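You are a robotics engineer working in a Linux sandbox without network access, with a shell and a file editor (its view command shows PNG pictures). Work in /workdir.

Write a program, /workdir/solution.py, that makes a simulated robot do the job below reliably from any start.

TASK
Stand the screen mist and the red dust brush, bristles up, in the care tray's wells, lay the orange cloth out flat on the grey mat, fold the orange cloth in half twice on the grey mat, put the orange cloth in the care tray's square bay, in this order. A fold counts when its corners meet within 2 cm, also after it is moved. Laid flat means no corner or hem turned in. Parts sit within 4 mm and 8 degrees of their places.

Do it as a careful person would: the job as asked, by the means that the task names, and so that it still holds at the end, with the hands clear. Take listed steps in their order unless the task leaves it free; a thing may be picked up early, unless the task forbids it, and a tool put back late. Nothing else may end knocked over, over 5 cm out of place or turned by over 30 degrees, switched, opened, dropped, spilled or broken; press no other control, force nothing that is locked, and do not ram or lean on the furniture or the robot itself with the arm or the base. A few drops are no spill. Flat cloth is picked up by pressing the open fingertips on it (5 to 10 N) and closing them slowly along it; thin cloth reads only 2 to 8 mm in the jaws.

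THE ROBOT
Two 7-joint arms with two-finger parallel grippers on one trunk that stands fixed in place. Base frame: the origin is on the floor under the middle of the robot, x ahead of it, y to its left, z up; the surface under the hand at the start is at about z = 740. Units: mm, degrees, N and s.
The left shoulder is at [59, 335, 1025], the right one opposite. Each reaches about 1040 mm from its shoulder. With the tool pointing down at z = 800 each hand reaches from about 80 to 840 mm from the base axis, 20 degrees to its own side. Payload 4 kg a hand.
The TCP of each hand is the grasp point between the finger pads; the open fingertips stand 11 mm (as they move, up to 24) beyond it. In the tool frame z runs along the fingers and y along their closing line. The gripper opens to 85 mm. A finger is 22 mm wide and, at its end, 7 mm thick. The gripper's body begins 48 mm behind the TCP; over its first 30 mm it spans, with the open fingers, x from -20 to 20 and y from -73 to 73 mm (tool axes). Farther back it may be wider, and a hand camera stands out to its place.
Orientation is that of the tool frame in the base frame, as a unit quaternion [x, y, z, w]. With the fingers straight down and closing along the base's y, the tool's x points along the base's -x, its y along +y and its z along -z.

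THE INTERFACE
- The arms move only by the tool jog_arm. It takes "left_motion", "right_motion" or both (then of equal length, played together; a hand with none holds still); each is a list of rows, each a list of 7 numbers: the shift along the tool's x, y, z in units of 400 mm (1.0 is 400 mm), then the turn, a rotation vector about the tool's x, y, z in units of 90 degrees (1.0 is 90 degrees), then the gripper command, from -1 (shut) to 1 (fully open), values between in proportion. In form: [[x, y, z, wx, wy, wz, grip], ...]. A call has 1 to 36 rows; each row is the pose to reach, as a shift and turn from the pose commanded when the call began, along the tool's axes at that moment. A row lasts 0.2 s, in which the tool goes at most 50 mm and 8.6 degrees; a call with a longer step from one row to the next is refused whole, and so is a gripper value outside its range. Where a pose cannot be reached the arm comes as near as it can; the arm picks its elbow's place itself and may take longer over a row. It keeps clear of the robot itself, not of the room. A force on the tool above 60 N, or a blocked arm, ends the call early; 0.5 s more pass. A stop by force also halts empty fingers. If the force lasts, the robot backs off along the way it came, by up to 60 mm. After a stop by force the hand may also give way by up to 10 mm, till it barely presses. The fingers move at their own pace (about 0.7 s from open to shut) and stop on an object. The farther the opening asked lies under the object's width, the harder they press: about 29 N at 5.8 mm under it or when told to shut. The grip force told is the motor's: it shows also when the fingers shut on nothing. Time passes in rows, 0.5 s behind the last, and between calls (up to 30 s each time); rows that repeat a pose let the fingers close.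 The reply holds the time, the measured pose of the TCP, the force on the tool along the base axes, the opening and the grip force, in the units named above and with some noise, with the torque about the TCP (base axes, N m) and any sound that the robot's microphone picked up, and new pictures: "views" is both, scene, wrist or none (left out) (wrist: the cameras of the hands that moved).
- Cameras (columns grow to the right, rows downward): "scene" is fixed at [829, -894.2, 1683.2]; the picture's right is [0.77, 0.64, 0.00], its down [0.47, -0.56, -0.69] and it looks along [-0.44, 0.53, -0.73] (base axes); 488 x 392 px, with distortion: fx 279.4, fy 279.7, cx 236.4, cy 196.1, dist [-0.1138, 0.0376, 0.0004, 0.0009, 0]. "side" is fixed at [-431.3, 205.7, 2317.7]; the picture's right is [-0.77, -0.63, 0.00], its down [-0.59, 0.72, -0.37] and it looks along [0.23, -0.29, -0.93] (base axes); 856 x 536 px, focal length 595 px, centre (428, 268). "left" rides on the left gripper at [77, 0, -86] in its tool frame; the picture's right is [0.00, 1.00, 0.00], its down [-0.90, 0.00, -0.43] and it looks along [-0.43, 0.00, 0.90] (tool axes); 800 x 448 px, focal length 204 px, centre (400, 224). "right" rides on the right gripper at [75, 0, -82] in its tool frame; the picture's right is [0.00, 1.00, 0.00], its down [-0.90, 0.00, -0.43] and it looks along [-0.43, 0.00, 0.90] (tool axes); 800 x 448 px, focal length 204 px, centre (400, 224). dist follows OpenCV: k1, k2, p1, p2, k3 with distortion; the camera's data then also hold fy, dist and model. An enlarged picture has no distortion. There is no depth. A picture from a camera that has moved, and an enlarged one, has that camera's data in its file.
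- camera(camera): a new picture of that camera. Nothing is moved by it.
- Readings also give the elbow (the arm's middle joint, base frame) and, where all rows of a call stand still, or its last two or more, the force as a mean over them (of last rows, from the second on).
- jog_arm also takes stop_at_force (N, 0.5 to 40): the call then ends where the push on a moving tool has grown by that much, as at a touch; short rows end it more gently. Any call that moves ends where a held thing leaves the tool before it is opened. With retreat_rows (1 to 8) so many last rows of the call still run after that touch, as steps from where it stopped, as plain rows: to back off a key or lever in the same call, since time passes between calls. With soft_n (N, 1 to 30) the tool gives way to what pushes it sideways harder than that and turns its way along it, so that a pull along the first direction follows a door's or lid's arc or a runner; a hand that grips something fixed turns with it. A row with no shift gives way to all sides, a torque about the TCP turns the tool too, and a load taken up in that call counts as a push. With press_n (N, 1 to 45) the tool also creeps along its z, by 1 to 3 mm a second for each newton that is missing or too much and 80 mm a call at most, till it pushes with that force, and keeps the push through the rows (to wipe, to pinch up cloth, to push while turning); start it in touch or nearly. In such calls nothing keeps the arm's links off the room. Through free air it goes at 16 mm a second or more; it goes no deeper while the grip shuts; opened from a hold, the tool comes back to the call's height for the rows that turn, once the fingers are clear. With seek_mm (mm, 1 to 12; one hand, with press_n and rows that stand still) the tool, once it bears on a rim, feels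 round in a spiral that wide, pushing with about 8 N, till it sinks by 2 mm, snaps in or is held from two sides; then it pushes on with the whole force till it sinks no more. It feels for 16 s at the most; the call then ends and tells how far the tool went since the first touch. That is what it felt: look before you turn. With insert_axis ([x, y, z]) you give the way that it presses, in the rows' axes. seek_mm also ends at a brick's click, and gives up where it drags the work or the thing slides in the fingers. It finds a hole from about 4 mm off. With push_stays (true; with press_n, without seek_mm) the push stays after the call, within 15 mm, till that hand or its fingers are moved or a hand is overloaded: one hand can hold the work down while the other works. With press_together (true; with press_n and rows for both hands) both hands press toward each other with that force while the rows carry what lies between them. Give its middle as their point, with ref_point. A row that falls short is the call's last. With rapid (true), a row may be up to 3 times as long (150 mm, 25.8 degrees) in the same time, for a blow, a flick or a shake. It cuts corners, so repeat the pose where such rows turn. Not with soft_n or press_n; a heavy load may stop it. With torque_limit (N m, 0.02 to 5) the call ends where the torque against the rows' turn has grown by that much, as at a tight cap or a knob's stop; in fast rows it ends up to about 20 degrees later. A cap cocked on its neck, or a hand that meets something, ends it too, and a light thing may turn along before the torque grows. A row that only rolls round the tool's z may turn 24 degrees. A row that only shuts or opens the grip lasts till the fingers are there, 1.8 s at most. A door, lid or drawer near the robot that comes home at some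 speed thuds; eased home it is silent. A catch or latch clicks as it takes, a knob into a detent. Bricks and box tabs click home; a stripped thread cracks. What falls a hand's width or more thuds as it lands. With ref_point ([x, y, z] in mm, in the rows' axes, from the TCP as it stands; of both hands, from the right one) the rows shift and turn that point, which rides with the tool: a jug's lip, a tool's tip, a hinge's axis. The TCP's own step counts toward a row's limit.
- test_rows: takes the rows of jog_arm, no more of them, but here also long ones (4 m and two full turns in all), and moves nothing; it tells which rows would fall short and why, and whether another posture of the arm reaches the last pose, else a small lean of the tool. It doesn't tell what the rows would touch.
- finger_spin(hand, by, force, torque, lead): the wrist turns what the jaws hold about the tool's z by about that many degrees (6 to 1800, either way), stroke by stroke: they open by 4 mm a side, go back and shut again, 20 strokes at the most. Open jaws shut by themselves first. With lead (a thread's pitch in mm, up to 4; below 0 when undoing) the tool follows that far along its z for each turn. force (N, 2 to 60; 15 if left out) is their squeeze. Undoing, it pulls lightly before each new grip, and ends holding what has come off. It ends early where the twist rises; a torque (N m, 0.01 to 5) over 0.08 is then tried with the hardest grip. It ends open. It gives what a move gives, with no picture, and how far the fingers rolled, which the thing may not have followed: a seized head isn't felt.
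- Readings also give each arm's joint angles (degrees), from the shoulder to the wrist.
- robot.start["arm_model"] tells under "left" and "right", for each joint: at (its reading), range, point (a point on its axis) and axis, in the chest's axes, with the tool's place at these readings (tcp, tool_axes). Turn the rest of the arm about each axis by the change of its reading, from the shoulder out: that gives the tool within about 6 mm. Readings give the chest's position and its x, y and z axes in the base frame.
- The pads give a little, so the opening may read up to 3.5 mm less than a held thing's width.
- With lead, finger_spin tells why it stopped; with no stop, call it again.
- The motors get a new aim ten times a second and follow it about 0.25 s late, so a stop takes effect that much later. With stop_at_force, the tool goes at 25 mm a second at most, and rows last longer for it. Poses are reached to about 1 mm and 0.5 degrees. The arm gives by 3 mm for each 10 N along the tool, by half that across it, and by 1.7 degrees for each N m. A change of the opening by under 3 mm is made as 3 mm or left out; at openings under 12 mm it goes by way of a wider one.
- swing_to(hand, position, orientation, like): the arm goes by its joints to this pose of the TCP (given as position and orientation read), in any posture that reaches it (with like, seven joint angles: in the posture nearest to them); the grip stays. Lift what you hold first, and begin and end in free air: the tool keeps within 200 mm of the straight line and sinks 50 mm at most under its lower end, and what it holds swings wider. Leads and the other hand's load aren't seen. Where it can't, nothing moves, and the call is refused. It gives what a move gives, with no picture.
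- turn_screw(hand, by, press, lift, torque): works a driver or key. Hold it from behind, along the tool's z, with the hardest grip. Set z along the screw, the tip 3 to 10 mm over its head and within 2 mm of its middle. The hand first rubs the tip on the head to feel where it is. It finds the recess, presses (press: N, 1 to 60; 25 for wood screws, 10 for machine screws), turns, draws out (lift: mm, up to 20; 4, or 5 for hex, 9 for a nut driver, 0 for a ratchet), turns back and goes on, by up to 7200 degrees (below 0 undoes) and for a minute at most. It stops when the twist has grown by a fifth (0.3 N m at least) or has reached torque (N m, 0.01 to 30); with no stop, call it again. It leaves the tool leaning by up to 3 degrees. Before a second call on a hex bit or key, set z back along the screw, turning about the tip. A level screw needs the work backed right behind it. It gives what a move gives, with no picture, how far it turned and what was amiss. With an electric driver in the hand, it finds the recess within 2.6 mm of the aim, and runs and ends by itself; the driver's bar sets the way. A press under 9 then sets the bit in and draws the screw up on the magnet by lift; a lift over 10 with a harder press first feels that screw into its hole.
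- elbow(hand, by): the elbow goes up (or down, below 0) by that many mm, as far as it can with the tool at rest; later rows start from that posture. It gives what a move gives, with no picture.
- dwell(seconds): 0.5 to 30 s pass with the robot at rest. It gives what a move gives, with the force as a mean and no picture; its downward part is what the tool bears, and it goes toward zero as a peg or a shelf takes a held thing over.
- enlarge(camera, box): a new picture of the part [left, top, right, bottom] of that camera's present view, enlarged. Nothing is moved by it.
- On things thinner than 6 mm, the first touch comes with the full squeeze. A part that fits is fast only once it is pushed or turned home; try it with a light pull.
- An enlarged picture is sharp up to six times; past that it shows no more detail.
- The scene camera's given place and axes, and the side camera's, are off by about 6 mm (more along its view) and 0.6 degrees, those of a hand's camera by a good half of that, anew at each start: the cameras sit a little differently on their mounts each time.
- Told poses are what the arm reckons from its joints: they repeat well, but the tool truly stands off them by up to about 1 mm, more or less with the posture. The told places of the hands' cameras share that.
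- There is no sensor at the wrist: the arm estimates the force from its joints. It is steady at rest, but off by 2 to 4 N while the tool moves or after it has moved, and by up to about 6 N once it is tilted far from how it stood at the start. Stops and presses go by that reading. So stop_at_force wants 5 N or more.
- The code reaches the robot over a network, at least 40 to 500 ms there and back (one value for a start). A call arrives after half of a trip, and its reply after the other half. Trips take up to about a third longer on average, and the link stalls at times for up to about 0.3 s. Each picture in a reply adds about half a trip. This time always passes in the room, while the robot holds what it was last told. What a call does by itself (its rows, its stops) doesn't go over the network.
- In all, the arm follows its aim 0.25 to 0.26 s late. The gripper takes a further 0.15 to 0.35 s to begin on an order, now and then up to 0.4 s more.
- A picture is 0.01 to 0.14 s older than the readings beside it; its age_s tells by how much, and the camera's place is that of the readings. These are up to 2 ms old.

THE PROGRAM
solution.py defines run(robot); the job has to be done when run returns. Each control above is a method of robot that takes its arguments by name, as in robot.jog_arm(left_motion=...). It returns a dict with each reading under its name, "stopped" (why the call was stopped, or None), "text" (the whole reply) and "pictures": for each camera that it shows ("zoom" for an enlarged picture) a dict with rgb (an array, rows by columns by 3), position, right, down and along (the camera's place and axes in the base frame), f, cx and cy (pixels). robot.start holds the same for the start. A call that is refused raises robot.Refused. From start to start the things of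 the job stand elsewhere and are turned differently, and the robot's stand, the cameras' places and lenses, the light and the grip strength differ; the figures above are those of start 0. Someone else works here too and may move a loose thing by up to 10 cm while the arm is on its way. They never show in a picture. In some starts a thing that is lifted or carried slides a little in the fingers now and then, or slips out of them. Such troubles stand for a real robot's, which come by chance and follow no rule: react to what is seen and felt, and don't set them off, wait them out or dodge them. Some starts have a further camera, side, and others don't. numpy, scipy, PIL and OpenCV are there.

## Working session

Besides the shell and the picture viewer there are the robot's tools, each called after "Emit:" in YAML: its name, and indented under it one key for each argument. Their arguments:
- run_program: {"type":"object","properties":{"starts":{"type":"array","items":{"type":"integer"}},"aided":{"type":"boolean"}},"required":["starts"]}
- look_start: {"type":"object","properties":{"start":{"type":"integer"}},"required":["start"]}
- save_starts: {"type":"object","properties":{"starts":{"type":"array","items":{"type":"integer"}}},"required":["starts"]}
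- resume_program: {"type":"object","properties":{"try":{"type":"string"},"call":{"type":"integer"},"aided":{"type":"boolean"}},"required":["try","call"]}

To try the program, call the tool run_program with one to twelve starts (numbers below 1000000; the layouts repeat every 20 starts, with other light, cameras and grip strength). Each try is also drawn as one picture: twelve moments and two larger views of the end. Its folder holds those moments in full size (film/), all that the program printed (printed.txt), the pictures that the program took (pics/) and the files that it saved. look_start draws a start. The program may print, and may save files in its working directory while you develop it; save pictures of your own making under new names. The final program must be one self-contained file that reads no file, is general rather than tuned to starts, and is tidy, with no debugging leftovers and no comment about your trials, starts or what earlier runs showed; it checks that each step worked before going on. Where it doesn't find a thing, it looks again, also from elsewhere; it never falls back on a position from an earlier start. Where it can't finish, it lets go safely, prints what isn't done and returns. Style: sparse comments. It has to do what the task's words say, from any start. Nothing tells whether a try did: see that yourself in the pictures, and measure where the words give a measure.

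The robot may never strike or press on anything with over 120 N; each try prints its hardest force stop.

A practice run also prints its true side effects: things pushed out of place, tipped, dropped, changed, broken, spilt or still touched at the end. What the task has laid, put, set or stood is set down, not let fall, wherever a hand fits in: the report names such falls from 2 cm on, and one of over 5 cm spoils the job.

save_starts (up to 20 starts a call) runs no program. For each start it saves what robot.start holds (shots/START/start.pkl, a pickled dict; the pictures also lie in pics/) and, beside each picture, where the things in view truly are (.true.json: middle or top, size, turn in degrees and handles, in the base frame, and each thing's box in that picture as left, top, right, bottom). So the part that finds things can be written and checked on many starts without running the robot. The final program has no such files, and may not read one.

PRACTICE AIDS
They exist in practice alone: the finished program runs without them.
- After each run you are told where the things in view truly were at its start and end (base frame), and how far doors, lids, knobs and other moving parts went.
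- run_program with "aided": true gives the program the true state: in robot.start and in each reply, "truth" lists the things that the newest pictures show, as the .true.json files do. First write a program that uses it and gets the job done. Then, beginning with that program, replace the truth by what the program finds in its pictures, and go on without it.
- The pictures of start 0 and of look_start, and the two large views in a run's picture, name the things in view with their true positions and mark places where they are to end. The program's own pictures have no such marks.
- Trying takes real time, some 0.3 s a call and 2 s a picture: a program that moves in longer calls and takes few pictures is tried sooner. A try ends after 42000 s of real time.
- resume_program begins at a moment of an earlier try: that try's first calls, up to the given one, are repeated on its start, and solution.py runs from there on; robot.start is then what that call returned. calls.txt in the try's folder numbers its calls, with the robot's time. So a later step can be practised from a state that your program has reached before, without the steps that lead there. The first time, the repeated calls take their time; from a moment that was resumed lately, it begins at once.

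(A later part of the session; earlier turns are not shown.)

```bash
cd /workdir; cat src/fold.py
```

```text
def to_heel(tilt, opening):
    """From the TCP to the fingertips' edge on the side of the camera."""
    return turn_of(tilt).apply([11, 0, tip_length(opening)])


class Folder(Cloth):
    """Folds the cloth by lifting it along its middle line, and puts it away."""

    def ridge_pose(self, h, xy, z, tilt, way, roll=0.0, opening=None):
        """The fingertips over xy and clear of z; for more reach the hand rolls about the ridge that it holds."""
        for extra in sorted(range(-45, 46, 3), key=abs):
            leaned = rolled(tilt, way, roll + extra)
            x, y, fingers = turn_of(leaned).as_matrix().T
            p = at(xy, z + 11 * abs(x[2]) + ((opening or 0) / 2 + 7) * abs(y[2])) - fingers * tip_length(opening or 0)
            if 12 < self.arms[h].slack(p, leaned) < self.arms[h].length - 262:
                return p, leaned, opening
        p = at(xy, z + 8) - turn_of(tilt).apply([0, 0, tip_length(opening or 0)])
        return p, self.lean_to_reach(h, p, tilt), opening

    def lay_down(self, ends, tilts, way, course, floor, low, roll=0.0):
        """Trails the cloth along the course (way to go, height, share of the roll), then slips the fingers off it."""
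        def pose(h, back, height, share, opening=None):
            return self.ridge_pose(h, ends[h] - way * back, floor + height, tilts[h], way, roll * share, opening)

        self.carry({h: [pose(h, *course[0])] for h in ends}, step=25, hold=1)
        self.carry({h: [pose(h, *point) for point in course[1:] + [(0, low, 1)]] for h in ends}, step=20)
        wide = 40 if roll or len(ends) == 1 else 50
        paths = {h: [pose(h, -w / 2, low, 1, w) for w in range(10, wide + 1, 10)]
                 + [pose(h, -wide / 2 - on, low + up, 1, wide) for on, up in ((0, 0), (15, 20), (25, 55))] for h in ends}
        if not self.run(paths, step=12):
            self.run({h: [(self.pos(h) + UP * 5, None, wide)] for h in ends}, hold=3)
            self.rise(ends)
        self.grips = {}

    def lay_ridge(self, middle, way, hang, drag, low, roll):
        """Lifts the ridge that the hands hold, and lays it down along way with its middle at that place."""
        tips = {h: (self.pos(h) + self.rot(h).apply([0, 0, tip_length(0)]))[:2] for h in HANDS}
        ridge = tips["left"] - tips["right"]
        half = normal(way) * np.sign(normal(way) @ ridge) * norm(ridge) / 2
        tilts = {h: k.tilt + vec(wrap(heading(half) - heading(ridge)), 0, 0) for h, k in self.grips.items()}
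        self.carry({h: [self.ridge_pose(h, tips[h], self.z + hang + 5, self.grips[h].tilt, way)] for h in HANDS}, step=20)
        course = [(hang + 35 + drag, hang + 28, 0), (hang + 25 + drag, hang + 3, 0), (hang - 20 + 0.7 * drag, hang - 32, 0),
                  (50 + 0.6 * drag, 48, 0.6), (20, 13 + low, 1)]
        self.lay_down({h: middle + half * SIDE[h] for h in HANDS}, tilts, way, course, self.z, low, roll)

    def fold_once(self, square, span=46):
        """Lifts the cloth by the middles of its far and near hems and lays it down to the left."""
        pinches = {}
        for h in HANDS:
            place = square.world(SIDE[h] * (square.half[0] - 13), 0)
            tilt = self.level_tilt(h, [place], square.angle, 150)
            if tilt is None:
                return False
            pinches[h] = Pinch(place + to_tip(tilt)[:2] - turn_of(tilt).apply([0, 0, tip_length(0)])[:2], square.axes[1], span, tilt=tilt)
        self.run({h: [(at(k.start, self.z + 170), self.lean_to_reach(h, at(k.start, self.z + 170), k.tilt))] for h, k in pinches.items()})
        if not self.pinch(pinches):
            return False
        self.lay_ridge(self.mat.world(self.centre(), 60), self.mat.axes[1], square.half[1] - span / 2, 45, 7, 0)
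        return True

    def hem(self, h, edge, inward):
        """Where the cloth begins near that edge, from close by."""
        pic = self.picture(h, lift_to(Frame(edge, 0, (50, 30)).corners(), self.z))
        mask, steps = orange(pic["rgb"]) * 1.0, np.arange(-25, 25, 0.5)
        lines = [sample(pic, mask, lift_to(edge + normal(inward) * u + steps[:, None] * inward, self.z + 1)) > 0.5
                 for u in (-36, -10, 0, 10, 36)]
        found = [steps[np.argmax(line)] for line in lines if line.any()]
        return edge + inward * (np.median(found) if found else 0.0)

    def bare_lower_layer(self, strip, span, depth):
        """The flat fingertips draw the upper layer back from the open edge, then rock onto the lower one."""
        across, edge = strip.axes[1], strip.world(0, -strip.half[1])
        flat, rocked = vec(strip.angle - 90, 2, 0), vec(strip.angle - 90, -22, 0)
        self.go("right", at(edge - across * 8, self.z + 20) - to_heel(flat, span), flat, hold=1)
        edge = self.hem("right", edge, across)
        self.go("right", at(edge - across * 8, self.z + 4) - to_heel(flat, span), step=12)
        self.run({"right": [(None,)] * 5 + [(self.pos("right") + at(across, 0) * (8 + depth),)]}, step=3, press_n=6, hold=1)
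        self.go("right", self.pos("right") + to_heel(flat, span) - to_heel(rocked, span), rocked, turn=4, hold=1, press_n=8)
        return Pinch(edge + across * depth, strip.axes[0], span, tilt=rocked)

    def lean_on_crease(self, strip, span):
        """Sets the fingertips beside the crease, so that their slanted faces bear on it."""
        across, crease, tilt = strip.axes[1], strip.world(0, strip.half[1]), vec(strip.angle + 90, -14, 0)
        self.run({"left": [(at(crease + across * out, self.z + up) - to_heel(tilt, span),) for out, up in ((20, 80), (0, 20))]}, hold=1)
        start = self.hem("left", crease, -across) - across * 3
        self.go("left", at(start, self.z + 4) - to_heel(tilt, span), step=12)
        return Pinch(start, strip.axes[0], span, tilt=tilt)

    def fold_again(self, strip, depth, span=46):
        """Lifts the doubled cloth across its middle and lays it down toward the robot."""
        across = strip.axes[1]
        self.run({"left": [(at(strip.world(0, strip.half[1] + 150), self.z + 200), vec(strip.angle + 90, -14, 0), span)],
                  "right": [(at(strip.world(0, -strip.half[1] - 20), self.z + 120), vec(strip.angle - 90, 2, 0), span)]})
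        pinches = {"right": self.bare_lower_layer(strip, span, depth), "left": self.lean_on_crease(strip, span)}
        self.run({h: [(None,)] for h in HANDS}, hold=4, press_n=7)
        if not self.gather(pinches, 7):
            return False
        self.stretch(norm(self.tip("left") - self.tip("right")) + 16)
        self.carry({h: [(self.pos(h) + UP * 35 - at(across, 0) * SIDE[h],)] for h in HANDS}, step=15)
        if self.left_behind("right", Frame(pinches["right"].start + across * 30, strip.angle, (4, 6))) > 0.5:
            self.unpinch(HANDS)
            return False
        self.lay_ridge(self.mat.world(-145, -90), -self.mat.axes[0], strip.half[0] - span / 2 + 3, 85, 11, 20)
        return True

    def left_behind(self, h, patch):
        """The share of this patch of the mat that cloth still covers."""
        points = patch.world(np.mgrid[-1:1:7j, -1:1:7j].reshape(2, -1).T * patch.half)
        pic = self.picture(h)
        return np.nanmean(sample(pic, orange(pic["rgb"]) * 1.0, lift_to(points, self.z + 1)))

    def scoop(self, corner, out, span):
        """The outer finger slides on the mat and turns the corner up against the inner one."""
        tilt = vec(heading(out) - 90, 0, 0)
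        self.run({"left": [(at(corner, self.z + 130), tilt, span), (at(corner, self.z + 70),)], "right": [self.rest_pose("right")]})
        pic = self.picture("left", lift_to(Frame(corner, 0, (60, 60)).corners(), self.z))
        sight = Sight.of([pic], Chart(corner, vec(50, 50), self.z + 3))
        pinch = Pinch.at_hem((sight.tip_toward(out) if sight else corner) + out * 7.5, -out, span)
        pinch.tilt = rolled(tilt, out, 4)
        if not self.touch_down({"left": pinch.start}, {"left": pinch.tilt}, {"left": span}, 50):
            return False
        self.go("left", hold=4, press_n=9)
        return self.gather({"left": pinch}, tidy=False)

    def stow(self, packet, bay, span):
        """Takes the folded cloth by its closed corner and draws it low over the tray's rim into the bay."""
        out = unit(packet.axes[1] - packet.axes[0])
        if not self.scoop(packet.world(-packet.half[0], packet.half[1]), out, span):
            return False
        self.carry({"left": [self.ridge_pose("left", bay.world(u, v), self.z + height, vec(bay.angle + yaw, pitch, 0), out)
                             for u, v, height, yaw, pitch in TOW]}, step=20)
        way = unit(bay.axes[0] + bay.axes[1])
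        self.lay_down({"left": bay.world(37, 48)}, {"left": vec(bay.angle - 45, 12, 0)}, way, [(12, 22, 0)], self.z + FLOOR, 7)
        return True

    def folded(self, length, width):
        """The rectangle that the cloth covers, if it has that size and full corners."""
        frame, gap = self.look().box(self.mat.angle)
        off = 2 * frame.half - (length, width)
        fault = max(off.max() / 9, np.ptp(off) / 9, -off.min() / 22, gap / 19, abs(frame.angle - self.mat.angle) / 20)
        return frame if fault < (1 if self.time_left() > 200 else 1.4) else None

    def fold_twice(self):
        """Lays the cloth flat and folds it twice; tells whether the hands got through with that."""
        if not self.fold_once(self.spread()):
            return False
        for depth in (5.5, 9):
            strip = self.folded(CLOTH, CLOTH / 2)
            if not strip:
                return False
            if self.fold_again(strip, depth):
                return True
        return False

    def look_into(self, bay):
        p = at(bay.world(-30, 0), self.z + 260)
        self.go("left", p, self.reachable("left", p, bay.angle, 20), 85, hold=1)
        pic = self.picture("left", lift_to(bay.corners(80), self.z))
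        return Sight.of([pic], Chart(bay.middle, vec(190, 190), self.z + FLOOR + 5))

    def in_bay(self, bay):
        """Whether the cloth lies in the bay, still folded."""
        sight = self.look_into(bay)
        return bool(sight) and sight.box(bay.angle)[0].half.max() < CLOTH / 4 + 4.5 and bay.outside(sight.line).max() < 6

    def fetch(self, bay):
        """Takes cloth that lies in the bay out of it and trails it back onto the mat."""
        places = bay.world(np.array([(0, 0), (0, -30), (-40, 0), (0, 30), (-40, -30), (25, 0), (-40, 30)]))
        for span in SPANS:
            sight = self.look_into(bay)
            covered = [p for p in places if sight and sight.covers(Frame(p, bay.angle, (5, span / 2)).corners()).all()]
            if not covered:
                return
            if self.pinch({"left": Pinch(covered[0], bay.axes[1], span, tilt=self.level_tilt("left", covered[:1], bay.angle))}):
                lane = np.clip(600 - self.mat.middle[0], -100, -20)
                course = ((130, 300), (90, 200), (-70, 40), (-110, 14))
                self.carry({"left": [self.lifted("left", 300)] + [self.tip_pose("left", lane, v, z, 0) for v, z in course]}, step=30)
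                self.let_go(["left"])
                return

    def put_away(self):
        """Tells whether the folded cloth got into the bay as it should."""
        self.see_tray()
        bay = Frame(self.tray.world(BAY, 0), self.mat.angle + wrap(self.tray.angle - self.mat.angle, 90), BAY_HALF)
        for span in (42, 54, 42):
            packet = self.folded(CLOTH / 2, CLOTH / 2)
            if not packet:
                break
            try:
                if not self.stow(packet, bay, span):
                    continue
            except Slipped:
                self.let_go(["left"])
            if self.in_bay(bay):
                return True
            if self.time_left() < 150:
                raise GiveUp("the orange cloth did not come to lie neatly in the bay")
            self.fetch(bay)
        return False

    def fold_and_stow(self):
        while self.time_left() > 0:
            try:
                if self.fold_twice() and self.put_away():
                    return
            except Slipped:
                self.recover()
        raise GiveUp("the folds did not come out even")
```

```bash
cd /workdir; cat src/items.py
```

```text
class Grasp:
    """The fingertips reach depth beyond the spot, and are open by spare more than the girth that they are to hold."""

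    def __init__(self, spot, tilt, depth, girth, spare, cost, stands=False):
        self.tilt, self.girth, self.opening, self.cost, self.stands = tilt, girth, girth + spare, cost, stands
        self.p = spot + turn_of(tilt).apply([0, 0, depth - tip_length(girth)])
        self.room = 0.0

    def hand(self):
        """Points on the fingers, their links, the gripper's body and its camera."""
        half, end = self.opening / 2, tip_length(self.opening)
        blocks = (((-11, -4, 4, 11), np.arange(self.girth / 2 + 2, half + 8), (end, end - 10, end - 20)),
                  ((-11, 11), (half, half + 12, half + 22), (end - 40,)), ((-20, 20), (0, 35, 70), (-48,)),
                  ((60, 95), (0, 25), (-75, -100)))
        points = np.vstack([list(itertools.product(*block)) for block in blocks])
        return self.p + turn_of(self.tilt).apply(np.vstack([points, points * vec(1, -1, 1)]))


class Placer(Eyes):
    """Stands the round things in their wells, with the left hand."""

    foot_in_hand = girth = None

    def overview(self, turn):
        """A picture of the bench to the mat's left; each turn has another viewpoint."""
        u, v, height = ((-60, 310, 240), (-10, 200, 290), (-110, 400, 290), (20, 330, 330), (-60, 20, 300))[turn % 5]
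        p = at(self.mat.world(u, v), self.z + height)
        self.rise(["left"], 150)
        self.go("left", p, self.reachable("left", p, self.mat.angle, 15), 85, hold=1)
        return self.picture("left")

    def see_tray(self):
        for turn in range(4):
            pic = self.overview(turn)
            tray = find_tray(pic, self.mat.world(20, 290), self.z)
            if tray:
                self.tray = tray
                return pic
        raise GiveUp("the care tray was not found")

    def floor(self, xy):
        return self.z + FLOOR * (self.tray.outside(xy) < 0)

    def close_up(self, item, xy, tilt, opening, aside=0.0):
        """A picture from just over the place, a little to the camera's side of it."""
        p = at(xy[:2] + toward(tilt[0]) * 25 + toward(tilt[0] + 90) * aside, self.z + 130)
        self.go("left", p, self.lean_to_reach("left", p, tilt, spare=5), opening, hold=1)
        return self.picture("left", Pose(at(xy, self.z)).box(item.height, item.radius + 45))

    def any_pose(self, item, xy):
        """The pose of a thing that doesn't stand upright, from two sides."""
        pics = [self.close_up(item, xy, (0, 12), 85, aside) for aside in (-55, 55)]
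        axes = [at(way, 0) for way in circle(8)]
        seeds = [item.fit(pics, Pose(at(xy, self.floor(xy) + item.radius) - axis * item.grip * 0.7, axis)) for axis in axes]
        seeds = sorted(seeds, key=lambda pose: -pose.match)[:3] + [Pose(at(xy, self.floor(xy) + 10))]
        return max((item.fit(pics, pose, 5) for pose in seeds), key=lambda pose: pose.match)

    def locate(self, item, pic):
        for turn in range(1, 6):
            spots = item.spots(pic, self.z)
            poses = [item.fit([pic], Pose(at(xy, self.floor(xy)))) for xy in spots]
            best = max(poses, key=lambda pose: pose.match, default=None)
            if best and best.match > 0.5 and self.tray.outside(best.foot) > 0:
                return best
            for xy in spots[:2]:
                pose = self.any_pose(item, xy)
                if pose.match > 0.5 and -8 < pose.foot[2] - self.z < RIM + item.height:
                    return pose if pose.lean > 6 else Pose(pose.foot)
            pic = self.overview(turn)
        raise GiveUp(f"the {item.name} was not found")

    def place_pitch(self, item):
        tilt = self.level_tilt("left", [self.tray.world(item.well.place + vec(15, 0))], 0, 90)
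        if tilt is None:
            raise GiveUp("the wells are out of reach")
        return max(tilt[1], 8.0)

    def room(self, points, others):
        """How far the points stay from the bench, the tray, its wells and the other things."""
        height, inside = points[:, 2] - self.z, self.tray.outside(points)
        wall = np.minimum(np.abs(inside + 1.5), np.maximum(np.abs(self.tray.local(points)[:, 0] - DIVIDER), inside)) - 1.5
        posts = [(self.tray.world(it.well.place), it.well.outer, it.well.height) for it in (MIST, BRUSH)]
        posts += [(xy, other.radius, other.height + FLOOR) for other, xy in others]
        gaps = [np.maximum(np.linalg.norm(points[:, :2] - xy, axis=1) - radius, height - top) for xy, radius, top in posts]
        return min(np.min(gaps), np.maximum(wall, height - RIM).min(), 4 * (height - FLOOR * (inside < 0)).min())

    def best_grasp(self, grasps, others, ample):
        for grasp in grasps:
            grasp.room = self.room(grasp.hand(), others)
            if self.arms["left"].slack(grasp.p + UP * 45, grasp.tilt) < 3:
                grasp.room -= 99
        return max(grasps, key=lambda grasp: min(grasp.room, ample) - grasp.cost)

    def upright_grasp(self, item, pose, others):
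        spot, pitch = pose.foot + UP * item.grip, self.place_pitch(item)
        return self.best_grasp([Grasp(spot, vec(yaw, pitch, 0), 10, 2 * item.radius, 18, abs(yaw) / 30)
                                for yaw in (0, 15, -15, 28, -28, 60, -60, 90, -90)], others, 14)

    def fallen_grasp(self, item, pose, others):
        """Best a grasp that lets the hand stand the thing up; else any that has room, to lay it on the mat first."""
        yaw, girth = wrap(heading(pose.axis)), 2 * item.radius
        pitch = max(self.place_pitch(item), pose.lean - 25) - pose.lean
        grasps = [Grasp(pose.foot + pose.axis * item.grip, vec(yaw, pitch, 0), 6, girth, 12, -2, stands=True)]
        for pitch, depth in itertools.product((0, 15, -15, 30, -30), (7, 4)):
            cost = abs(pitch) / 30 + (depth < 5) / 2
            for back, turn, roll in itertools.product((0, 10, 20), (0, 180), (0, 14, -14, 28, -28)):
                grasps.append(Grasp(pose.foot + pose.axis * (item.grip - back), vec(wrap(yaw + turn), pitch, roll),
                                    depth, girth, 6, cost + abs(roll) / 14))
            for aside, turn in itertools.product((0, 6, -6), (90, -90)) if item.height < 70 else ():
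                spot = pose.foot + pose.axis * item.height / 2 + at(toward(yaw + 90), 0) * aside
                grasps.append(Grasp(spot, vec(wrap(yaw + turn), pitch, (pose.lean - 90) * np.sign(turn)), depth, item.height, 8, cost + 1.5))
        return self.best_grasp([grasp for grasp in grasps if abs(grasp.tilt[0]) < 125], others, 4)

    def roll_aside(self, item, pose):
        """Rolls a lying thing toward the tray's middle under the shut fingertips."""
        top = pose.foot + pose.axis * item.grip * 0.8 + UP * item.radius
        way = toward(heading(pose.axis) + 90)
        inward = self.tray.world((BAY if self.tray.local(top)[0] < DIVIDER else item.well.place[0]), 0) - top[:2]
        tilt = self.reachable("left", top + UP * 24, wrap(heading(pose.axis), 180))
        self.run({"left": [(top + UP * up - to_tip(tilt), tilt, 0) for up in (70, 8)]}, hold=2)
        self.run({"left": [(None,)] * 6 + [(self.pos("left") + at(way, 0) * 18 * np.sign(way @ inward),)]}, step=4, press_n=4)

    def pick(self, item, pose, others):
        """Takes the thing and notes where its foot is in the tool's axes; tells the grasp, None if it failed."""
        grasp = (self.fallen_grasp if pose.lean else self.upright_grasp)(item, pose, others)
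        for _ in range(0 if pose.lean else 3):
            seen = item.fit([self.close_up(item, pose.foot, grasp.tilt, grasp.opening)], pose)
            moved, pose = norm(seen.foot - pose.foot), seen
            if pose.match < 0.5:
                return None
            grasp = self.upright_grasp(item, pose, others)
            if moved < 10:
                break
        before = grasp.p - turn_of(grasp.tilt).apply([0, 0, 25 * bool(pose.lean)])
        self.go("left", at(before, max(grasp.p[2] + 50, self.z + item.height + 32)), grasp.tilt, grasp.opening)
        if (pose.lean and grasp.room < 0.5) or not self.run({"left": [(before, grasp.tilt), (grasp.p,)]}, step=5, stop_at_force=9):
            return None
        if not pose.lean:
            seen = item.fit([self.picture("left", pose.box(item.height, item.radius + 15))], pose)
            if seen.match < 0.35 or norm(seen.foot - pose.foot) > 6:
                return None
        self.girth = grasp.girth
        self.go("left", w=grasp.girth - 8, hold=3)
        if not self.has():
            self.go("left", w=grasp.opening + 4, hold=2)
            return None
        self.foot_in_hand = self.rot("left").inv().apply(pose.foot - self.pos("left")) * vec(1, 0, 1)
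        return grasp

    def has(self):
        return abs(self.width("left") - self.girth + 1) < 5.5

    def bring(self, foot, tilt, **kw):
        """Moves the foot of the held thing."""
        self.go("left", foot - turn_of(tilt).apply(self.foot_in_hand), tilt, **kw)
        if not self.has():
            raise Slipped

    def lower(self, foot, tilt):
        """Lets the held thing down until it bears; tells by how much it stays over the place."""
        self.bring(foot - UP * 7, tilt, step=2.5, stop_at_force=7)
        return self.above(foot)

    def foot(self):
        return self.pos("left") + self.rot("left").apply(self.foot_in_hand)

    def above(self, foot):
        return (self.foot() - foot)[2]

    def release(self, item):
        self.go("left", w=self.girth + 16, hold=2)
        self.go("left", self.pos("left") + UP * (item.height - item.grip + 30), step=20)

    def set_on_mat(self, item, ahead, height, tilt):
        """Sets the held thing on the mat with its foot at that height, to take it anew from there."""
        foot = at(self.mat.world(np.clip(ahead - self.mat.middle[0], -160, 80), 100), self.z + height)
        self.bring(at(foot, self.foot()[2]), self.tilt("left"), step=30)
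        self.bring(foot + UP * 40, tilt, step=30)
        self.bring(foot + UP * 14, tilt, step=15)
        self.lower(foot, tilt)
        self.release(item)

    def insert(self, item, tilt, height):
        """Carries the thing low over the tray, finds its well and lets it down in it; tells where that is, else None."""
        well, near = item.well, self.tray.world(item.well.place)
        self.bring(at(near - toward(tilt[0]) * 55, self.z + height), tilt, step=30, hold=1)
        middle = well.find(self.picture("left", Pose(at(near, self.z + well.height)).box(0, 48)), near, self.z)
        if middle is None:
            return None
        seat = at(middle, self.z + FLOOR)
        self.bring(at(middle, self.z + RIM + 14), tilt, step=25)
        self.bring(at(middle, self.z + well.height + 8), tilt, step=8, hold=1)
        short = self.lower(seat, tilt)
        if short > 4:
            self.go("left", hold=2, press_n=12, seek_mm=6, insert_axis=self.rot("left").inv().apply(-UP).tolist())
            if self.above(seat) > 8.5:
                self.bring(at(middle, self.z + RIM + 18), tilt, step=15)
                return None
        self.release(item)
        return middle

    def seated(self, item, near):
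        """Whether the thing stands on the floor of its well."""
        pic = self.close_up(item, near, (0, 10), 85)
        pose = item.fit([pic], Pose(at(near, self.z + FLOOR)), sunk=item.well.height - FLOOR)
        return pose.match > 0.5 and norm(pose.foot[:2] - near) < 4

    def deliver(self, item, pose, grasp, others):
        """Takes the held thing to its well, or to the mat if the grasp won't do for that; tells where the well is."""
        well = self.tray.world(item.well.place)
        lane = Frame((pose.foot[:2] + well) / 2, heading(well - pose.foot[:2]), (norm(well - pose.foot[:2]) / 2, 0))
        height = 44 + item.radius * np.sin(np.radians(pose.lean))
        if any(lane.outside(xy) < 42 for _, xy in others):
            height = 70
        self.bring(at(self.foot(), self.z + height), grasp.tilt, step=15)
        yaw, pitch, roll = grasp.tilt
        if pose.lean and not grasp.stands:
            yaw = np.clip(yaw - wrap(heading(pose.axis)), -100, 100)
            self.set_on_mat(item, 470, item.radius * np.sin(np.radians(pose.lean)), vec(yaw, pitch, roll))
        elif pose.lean > 20 or abs(yaw) > 35:
            self.set_on_mat(item, 600, 0, vec(0 if pose.lean else yaw, pitch + pose.lean, 0))
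        else:
            tilt = vec(np.clip(0.3 * yaw, -8, 8), pitch + pose.lean, 0)
            middle = self.insert(item, tilt, height)
            if middle is None:
                self.set_on_mat(item, 600, 0, tilt)
            return middle
        return None

    def stand_in_well(self, item, other):
        """Tells where the well is that the thing then stands in."""
        for _ in range(12):
            pic = self.see_tray()
            pose = self.locate(item, pic)
            if norm(pose.foot[:2] - self.tray.world(item.well.place)) < 7 and not pose.lean and pose.foot[2] < self.z + FLOOR + 5:
                return pose.foot[:2]
            others = [(other, other.fit([pic], Pose(at(xy, self.floor(xy)))).foot[:2]) for xy in other.spots(pic, self.z)[:1]]
            grasp = self.pick(item, pose, others)
            if grasp is None:
                if pose.lean > 60 and self.tray.outside(pose.foot) < 25:
                    self.roll_aside(item, pose)
                continue
            try:
                middle = self.deliver(item, pose, grasp, others)
                if middle is not None and self.seated(item, middle):
                    return middle
            except Slipped:
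                self.go("left", w=self.girth + 16, hold=2)
        raise GiveUp(f"the {item.name} is not in its well")
```

```bash
cd /workdir; cat src/cloth.py
```

```text
def in_turn(ranked, misses):
    """The best of them; after some misses the second best gets its turn."""
    return ranked[min(misses // 2 % 2, len(ranked) - 1)]


class Pinch:
    """The fingers start span apart along out; the outer one does its share of gathering the cloth."""

    def __init__(self, middle, out, span, share=0.5, tilt=None):
        self.start, self.out, self.span, self.share = np.array(middle[:2], float), unit(out), span, share
        self.end, self.tilt = self.middle(0), tilt

    @classmethod
    def at_hem(cls, outer, inward, span):
        """The outer fingertip stands on outer, and the inner one stays where it is."""
        return cls(outer + unit(inward) * (span / 2 + 3.5), -inward, span, 1.0)

    @classmethod
    def at_corner(cls, corner, span):
        return [cls.at_hem(corner.tip + corner.inward * 7, corner.inward, span)] + [
            cls.at_hem(corner.tip + corner.legs[leg] * 3 + corner.legs[1 - leg] * 9, corner.legs[leg], span) for leg in (0, 1)]

    @classmethod
    def at_side(cls, sight, corner, other, span):
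        """Best closed along the side that leads off from the line to the other hand: then no cloth overhangs the fingers."""
        inward = unit(other - corner.tip)
        down = normal(inward) * np.sign(normal(inward) @ (sight.line.mean(0) - corner.tip))
        leg = corner.legs[1 - corner.leg_to(other)[0]]
        way = toward(heading(down) + np.clip(wrap(heading(leg) - heading(down)), -45, 45))
        steps = np.arange(-25.0, 120)
        for inset in (10, 16, 22, 28):
            line = corner.tip + unit(inward - way * (inward @ way)) * inset + steps[:, None] * way
            covered = np.flatnonzero(sight.covers(line))
            if len(covered) > span + 12:
                return [cls.at_hem(line[covered[0]] + way * 5, way, span)] + cls.at_corner(corner, span)[:1]
        return cls.at_corner(corner, span)

    def middle(self, opening):
        return self.start - self.out * (self.span - opening) * (self.share - 0.5)

    def footprint(self):
        return self.start + np.linspace(-0.55, 0.4, 20)[:, None] * self.span * self.out


class Hands(Placer):
    """Pinches, carries and lets go of cloth."""

    def __init__(self, robot):
        super().__init__(robot)
        self.grips = {}
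        self.taut = CLOTH

    def aim(self, h, pinch):
        """Gives the pinch a tilt for this hand; tells whether the hand reaches it and stays clear of the tray."""
        away = heading(pinch.start - self.arms[h].shoulder[:2])
        pinch.tilt = self.level_tilt(h, [pinch.start, pinch.end], away + wrap(heading(pinch.out) + 90 - away, 180))
        jaws = pinch.start + np.array([[-1], [1]]) * pinch.out * (pinch.span / 2 + 18)
        return pinch.tilt is not None and self.tray.outside(jaws).min() > 16

    def best_pinch(self, h, sight, pinches):
        """The cost and the pinch on the smoothest cloth that the hand reaches well; earlier ones are preferred."""
        costs = [(min(sight.roughness(k.footprint()), 4) / 2 + k.tilt[1] / 20 + 0.8 * (i > 0), k)
                 for i, k in enumerate(pinches) if self.aim(h, k)]
        return min(costs, key=lambda item: item[0], default=(np.inf, None))

    def clash(self, pinches):
        """Whether the two hands or their cameras would come too near to each other."""
        if len(pinches) < 2:
            return False
        left, right = (at(pinches[h].end, 0) + turn_of(pinches[h].tilt).apply([[0, 0, -110], [77, 0, -110], [0, 0, -300]])
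                       for h in HANDS)
        return (np.linalg.norm(left[:, None] - right, axis=2) < np.array([[150, 100, 0], [100, 75, 0], [0, 0, 170]])).any()

    def grips_now(self):
        return {h: Pinch(self.tip(h), k.out, k.span, tilt=self.tilt(h)) for h, k in self.grips.items()}

    def touch_down(self, places, tilts, openings, clear=90):
        """Brings the parted fingertips down to just over the places."""
        def pose(h, height):
            return at(places[h], self.floor(places[h]) + height) - to_tip(tilts[h], openings[h]), tilts[h], openings[h]

        def over(h):
            p = pose(h, clear)[0]
            return p, self.lean_to_reach(h, p, tilts[h], spare=5), openings[h]

        if (self.run({h: [over(h), pose(h, 50)] for h in places})
                and self.run({h: [pose(h, 18), pose(h, 4)] for h in places}, step=25)):
            return True
        self.rise(places)
        return False

    def pinch(self, pinches, press=9, tidy=True):
        """Presses the open fingertips on the cloth and closes them along it; tells whether all hands hold it."""
        if not self.touch_down({h: k.start for h, k in pinches.items()}, {h: k.tilt for h, k in pinches.items()},
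                               {h: k.span for h, k in pinches.items()}):
            return False
        self.run({h: [(None,)] for h in pinches}, hold=4, press_n=press)
        return self.gather(pinches, press, tidy)

    def gather(self, pinches, press=9, tidy=True):
        for _ in range(5):
            wide = {h: min(self.width(h), k.span) for h, k in pinches.items()}
            shares = np.linspace(1, 0, int(max(wide.values()) / 6) + 2)[1:]
            if self.run({h: [(self.pos(h) + at(k.middle(w) - k.middle(wide[h]), 0), None, w) for w in shares * wide[h]]
                         for h, k in pinches.items()}, hold=3, press_n=press):
                break
        for h, k in pinches.items():
            self.grips[h] = k
        self.run({h: [(self.pos(h) + UP * 20,)] for h in pinches}, step=10, hold=1)
        if all(self.holds(h) for h in pinches):
            return True
        if tidy:
            self.unpinch(pinches)
        else:
            self.let_go(pinches)
        return False

    def holds(self, h):
        return self.width(h) > 0.6

    def tip(self, h):
        return self.pos(h) + to_tip(self.tilt(h))

    def tip_pose(self, h, u, v, height, yaw, pitch=0.0):
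        """The pose that has the shut fingertips over this place of the mat."""
        tip = at(self.mat.world(u, v), self.z + height)
        tilt = self.reachable(h, tip + UP * 24, yaw, pitch)
        return tip - to_tip(tilt), tilt

    def lifted(self, h, height):
        tip = at(self.tip(h), self.z + height)
        tilt = self.lean_to_reach(h, tip + UP * 24, self.tilt(h))
        return tip - to_tip(tilt), tilt

    def carry(self, paths, step=40, hold=0):
        self.run(paths, step=step, hold=hold)
        if not all(self.holds(h) and norm(self.pos(h) - path[-1][0]) < 20 for h, path in paths.items()):
            raise Slipped

    def outward(self, h):
        """Which way the outer finger of the hand's pinch now faces."""
        pinch = self.grips[h]
        return toward(heading(pinch.out) + self.tilt(h)[0] - pinch.tilt[0])

    def unpinch(self, hands, pull=0.0):
        """Presses the pleat down and draws it open again; for a pull the outer finger bears the more."""
        outs = {h: self.outward(h) for h in hands}
        self.run({h: [(self.pos(h) - UP * (self.tip(h)[2] - self.z - 3), rolled(self.tilt(h), outs[h], 2.5 * (pull > 0)))]
                  for h in hands}, step=10)
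        self.run({h: [(None,)] for h in hands}, hold=3, press_n=5)
        paths = {}
        for h in hands:
            k, out = self.grips.pop(h), at(outs[h], 0)
            paths[h] = [(self.pos(h) + out * w * (k.share - 0.5), None, w) for w in np.linspace(0, k.span + 5, 10)[1:]]
            paths[h] += [(paths[h][-1][0] + out * s,) for s in np.arange(6, pull + 1, 6)]
        self.run(paths, hold=1, press_n=5)
        self.run({h: [(self.pos(h) + UP * 30,)] for h in hands}, step=15)

    def let_go(self, hands):
        """Opens the hands where they are, low over the bench, and lifts them off."""
        self.run({h: [(None, None, 50)] for h in hands}, hold=3)
        self.rise(hands)
        for h in hands:
            self.grips.pop(h, None)

    def recover(self):
        """After a slip, trails what still hangs from the hands onto the mat and lets go."""
        held = [h for h in self.grips if self.holds(h)]
        free = [h for h in HANDS if h not in held]
        if free:
            self.rise(free, 200)
            self.run({h: [(*self.rest_pose(h), 85)] for h in free})
        if held:
            paths = {}
            for h in held:
                u, v = self.mat.local(self.tip(h))
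                drop = self.tip(h)[2] - self.z
                u = np.clip(u + np.sign(-u) * drop * 0.7, -120, 100) if len(held) > 1 else np.clip(u, -100, 60)
                v = np.clip(v + (len(held) == 1) * SIDE[h] * drop * 0.7, -220, 160)
                paths[h] = [self.tip_pose(h, u, v, 14, self.tilt(h)[0])]
            self.run(paths, step=32)
            self.let_go(held)
        self.grips = {}

    def look(self):
        """Shows the cloth to the cameras of the hands that are free, if need be from several places."""
        hands = [h for h in HANDS if h not in self.grips]
        for shift in (vec(0, 0), vec(40, -200), vec(0, 200), vec(-100, 0)):
            view, paths = Frame(self.mat.world(shift), self.mat.angle), {}
            for h in hands:
                p = at(view.world(-90, 165 * SIDE[h] - (25 if len(hands) > 1 else 105 * SIDE[h])), self.z + 320)
                low = at(self.pos(h), max(self.pos(h)[2], self.z + 130))
                paths[h] = [(low, self.lean_to_reach(h, low, self.tilt(h))), (p, self.reachable(h, p, view.angle, 8), 85)]
            arrived = self.run(paths, hold=1)
            if any([self.unwind(h) for h in hands]) or not arrived:
                self.run({h: [(path[-1][0],), path[-1]] for h, path in paths.items()}, hold=1)
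            area = lift_to(Frame(view.world(-15, -90), view.angle, (225, 340)).corners(), self.z)
            sight = Sight.of([self.picture(h, area) for h in hands], Chart(view.world(0, -90), vec(300, 440), self.z + 1),
                             [self.tip(h) for h in self.grips])
            if sight:
                return sight
        raise GiveUp("the orange cloth was not found")


class Cloth(Hands):
    """Lays the cloth out flat."""

    def stretch(self, most=390):
        """Draws the hands apart until the cloth between them is taut, and tells how far apart that is."""
        across = self.tip("left") - self.tip("right")
        more = unit(across) * max(most - norm(across), 6) / 2
        self.run({h: [(self.pos(h) + SIDE[h] * more,)] for h in HANDS}, step=2, stop_at_force=5)
        if not all(self.holds(h) for h in HANDS):
            raise Slipped
        self.taut = norm(self.tip("left") - self.tip("right"))
        return self.taut

    def abreast(self, width, yaws, *places):
        """Paths that keep the hands that far apart across the mat; places are a way along the mat and a height."""
        return {h: [self.tip_pose(h, u, min(0.0, 150 - width / 2) + SIDE[h] * width / 2, z, yaws[h]) for u, z in places]
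                for h in HANDS}

    def hoist(self):
        """Lifts the cloth until it hangs taut between the hands."""
        across = self.tip("left")[:2] - self.tip("right")[:2]
        turn = wrap(self.mat.angle + 90 - heading(across))
        high = self.abreast(max(norm(across), 190), {h: np.clip(self.tilt(h)[0] + turn, -100, 100) for h in HANDS}, (-110, 315))
        self.carry({h: [self.lifted(h, 150)] + high[h] for h in HANDS}, hold=1)
        self.stretch()

    def lay_away(self):
        """Lays the hanging cloth down away from the robot; tells where the hands then hold it."""
        width, yaws = self.taut - 8, {h: self.tilt(h)[0] for h in HANDS}
        hang = 265 if width < 300 else 215
        end = np.clip(750 - self.mat.middle[0], hang - 180, 115)
        self.carry(self.abreast(width, yaws, (end - hang - 10, 310), (end - hang, hang), (end - 50, 50), (end, 14)), step=32)
        return [self.tip(h)[:2] for h in HANDS]

    def pinch_best(self, h, sight, options, misses):
        """Options are costs with the pinches that could serve; tells whether the hand holds, None if none would do."""
        ranked = [(cost + more, pinch) for cost, pinches in options for more, pinch in [self.best_pinch(h, sight, pinches)]]
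        ranked = [pinch for cost, pinch in sorted(ranked, key=lambda item: item[0])
                  if cost < np.inf and not self.clash({**self.grips_now(), h: pinch})]
        return self.pinch({h: in_turn(ranked, misses)}, tidy=False) if ranked else None

    def turn_over(self):
        """Lays the hanging cloth down. If it lies doubled, the right hand changes to a free corner and it is laid down again."""
        spent = self.lay_away()
        self.let_go(["right"])
        for misses in range(2):
            sight = self.look()
            if any(cost < 3.5 and not (a.near(spent) or b.near(spent)) for cost, a, b in sight.pairs(spent, self.mat.axes[1])):
                break
            options = [(sight.side_cost(c.tip, spent[0]) + c.cost / 2, Pinch.at_side(sight, c, spent[0], SPANS[misses]))
                       for c in sight.corners if not c.near(spent)]
            held = self.pinch_best("right", sight, options, misses)
            if held:
                self.hoist()
                spent = self.lay_away()
            if held or held is None:
                break
        self.let_go(list(self.grips))
        return spent

    def trail(self):
        """Hangs the cloth from the right hand and trails it across the mat."""
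        lane, yaw = np.clip(600 - self.mat.middle[0], -100, -40), np.clip(self.tilt("right")[0], -45, 60)
        path = [self.lifted("right", 200)] + [self.tip_pose("right", lane, v, z, yaw) for v, z in ((0, 420), (110, 410))]
        self.carry({"right": path}, hold=2)
        self.carry({"right": [self.tip_pose("right", lane, v, z, yaw)
                              for v, z in ((70, 350), (-175, 80), (-245, 18), (-270, 9))]}, step=32)

    def open_up(self, sight, misses):
        """From a heap to a cloth that has hung from both hands; tells where they let go, None after a miss."""
        def ends(sight, anchor, scale, misses):
            return [(c.cost - norm(c.tip - anchor) / scale, Pinch.at_corner(c, SPANS[misses % 3])) for c in sight.corners]

        aside = at(self.mat.world(-120, 400), self.z + 360)
        self.go("left", aside, self.reachable("left", aside, 0))
        if not self.pinch_best("right", sight, ends(sight, sight.line.mean(0), 60, misses), misses):
            return None
        self.trail()
        for misses in range(4):
            sight = self.look()
            held = self.pinch_best("left", sight, ends(sight, self.tip("right")[:2], 35, misses), misses)
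            if held:
                self.hoist()
                return self.turn_over()
            if held is None:
                break
        self.let_go(["right"])
        return []

    def lay_flat(self, way, span):
        """Lays the hanging cloth flat toward (-1) or away from (1) the robot, and draws the pinches open."""
        hang, width = CLOTH - span - 8, self.taut - 8
        end = self.centre() + way * (CLOTH / 2 - span - 30)
        yaws = {h: self.mat.angle + 90 * np.sign(self.tilt(h)[0]) for h in HANDS}

        def poses(*places):
            return self.abreast(width, yaws, *[(end - way * back, z) for back, z in places])

        self.carry(poses((hang + 70, hang + 40)), hold=2)
        self.carry(poses((hang + 45, hang - 5), (40, 55), (-12, 34), (-4, 16)), step=28)
        self.carry(poses((0, 7)), step=10)
        self.unpinch(HANDS, 18)

    def turn_out(self, sight, spent, stalls, misses):
        """Lays the cloth out by two of its corners; tells where it was left untidy, None after a miss."""
        span, across, ranked = SPANS[misses % 3], self.mat.axes[1], []
        # A side hem that is turned in stays clamped in the pinches until the cloth gets a quarter turn.
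        clamped = sight.open > 0.6 and not spent and (self.taut < SHORT or stalls % 3 == 2)
        # A corner that stays turned in while it hangs has to be taken itself.
        stubborn = [sight.worst_corner(self.mat.angle)] if sight.open > 0.88 and stalls and stalls % 2 == 0 else []
        for cost, left, right in sight.pairs(spent, across, sight.open > 0.5 and not spent)[:8]:
            best = {h: self.best_pinch(h, sight, Pinch.at_side(sight, c, other.tip, span))
                    for h, c, other in (("left", left, right), ("right", right, left))}
            cost += sum(more for more, _ in best.values()) / 2 + 1.5 * clamped * (unit(left.tip - right.tip) @ across > 0.7)
            cost -= 4 * (left.near(stubborn) or right.near(stubborn))
            if cost < np.inf and not self.clash({h: k for h, (_, k) in best.items()}):
                ranked.append((cost, free_hem(left, right), {h: k for h, (_, k) in best.items()}))
        if not ranked:
            return self.open_up(sight, misses)
        _, free, pinches = in_turn(sorted(ranked, key=lambda item: item[0]), misses)
        if not self.pinch(pinches, tidy=False):
            return None
        self.hoist()
        if free or stubborn or (sight.open > 0.6 and (self.taut < SHORT or stalls % 3 == 1)):
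            for way in (-1, 1):
                if all(self.outward(h) @ self.mat.axes[0] * way > 0.5 for h in HANDS):
                    self.lay_flat(way, span)
                    return []
        return self.turn_over()

    def tug(self, sight, end, pull):
        """Draws the corners of the near (-1) or far (1) hem apart and away from the cloth's middle."""
        square = sight.box(self.mat.angle)[0]
        out = square.axes[0] * end
        tips = {h: sight.tip_toward(out + square.axes[1] * SIDE[h]) for h in HANDS}
        across, slack = unit(tips["left"] - tips["right"]), np.clip(CLOTH - norm(tips["left"] - tips["right"]), 0, 50)
        starts = {h: tips[h] - out * 11 - across * SIDE[h] * 20 for h in HANDS}
        moves = {h: out * pull + across * SIDE[h] * (slack / 2 + 1) for h in HANDS}
        tilts = {h: self.level_tilt(h, [starts[h], starts[h] + moves[h]], square.angle) for h in HANDS}
        free = all(tilts[h] is not None and self.tray.outside(starts[h] + moves[h]) > 32 for h in HANDS)
        if free and self.touch_down(starts, tilts, dict.fromkeys(HANDS, 20), 60):
            self.run({h: [(None,)] * 4 + [(self.pos(h) + at(moves[h], 0),)] for h in HANDS}, step=5, press_n=6)
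            self.run({h: [(self.pos(h) + UP * 45,)] for h in HANDS}, step=25)

    def smooth(self, sight):
        """Draws the rucks out by the near corners, then by the far ones, and so brings the cloth to its place."""
        for end, beyond in ((-1, 12), (1, 0)):
            square = sight.box(self.mat.angle)[0]
            hem = end * self.mat.local(square.middle)[0] + square.half[0]
            self.tug(sight, end, np.clip(end * self.centre() + CLOTH / 2 + beyond - hem, CLOTH - 2 * square.half[0] + 8, 70))
            sight = self.look()
        return sight

    def centre(self):
        """Where along the mat the cloth's middle is to lie: nearer to the robot on a far mat."""
        return float(np.clip(650 - self.mat.middle[0], -24, 0))

    def flat(self, sight, blunt=10):
        """Whether the cloth lies on the mat at its full size, with no corner or hem turned in."""
        square, gap = sight.box(self.mat.angle)
        return (square.half.min() > CLOTH / 2 - 4.5 and gap < blunt and sight.area > 3.84 * square.half.prod()
                and self.mat.outside(sight.line).max() < 0 and abs(square.angle - self.mat.angle) < 15)

    def smoothed(self, sight):
        """Smooths a cloth that is all but flat, as long as that helps."""
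        for _ in range(2):
            square, gap = sight.box(self.mat.angle)
            if self.flat(sight) or sight.open < 0.76 or gap > 60 or square.half.min() < 120 or abs(square.angle - self.mat.angle) > 15:
                break
            before, sight = sight, self.smooth(sight)
            if sight.open < before.open + 0.015:
                break
        return sight

    def spread(self):
        """Works on the cloth until it lies flat, and tells the square that it covers."""
        misses = stalls = was = 0
        spent = []
        while self.time_left() > 0:
            sight = self.look() if spent else self.smoothed(self.look())
            if self.flat(sight, 10 if stalls < 3 else 17):
                return sight.box(self.mat.angle)[0]
            if not misses:
                stalls, was = stalls + 1 if 0.55 < sight.open < was + 0.05 else 0, sight.open
            try:
                done = self.turn_out(sight, spent, stalls, misses) if sight.open > 0.3 else self.open_up(sight, misses)
            except Slipped:
                self.recover()
                done = []
            misses, spent = (misses + 1, spent) if done is None else (0, done)
        raise GiveUp("the orange cloth does not lie flat")
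```

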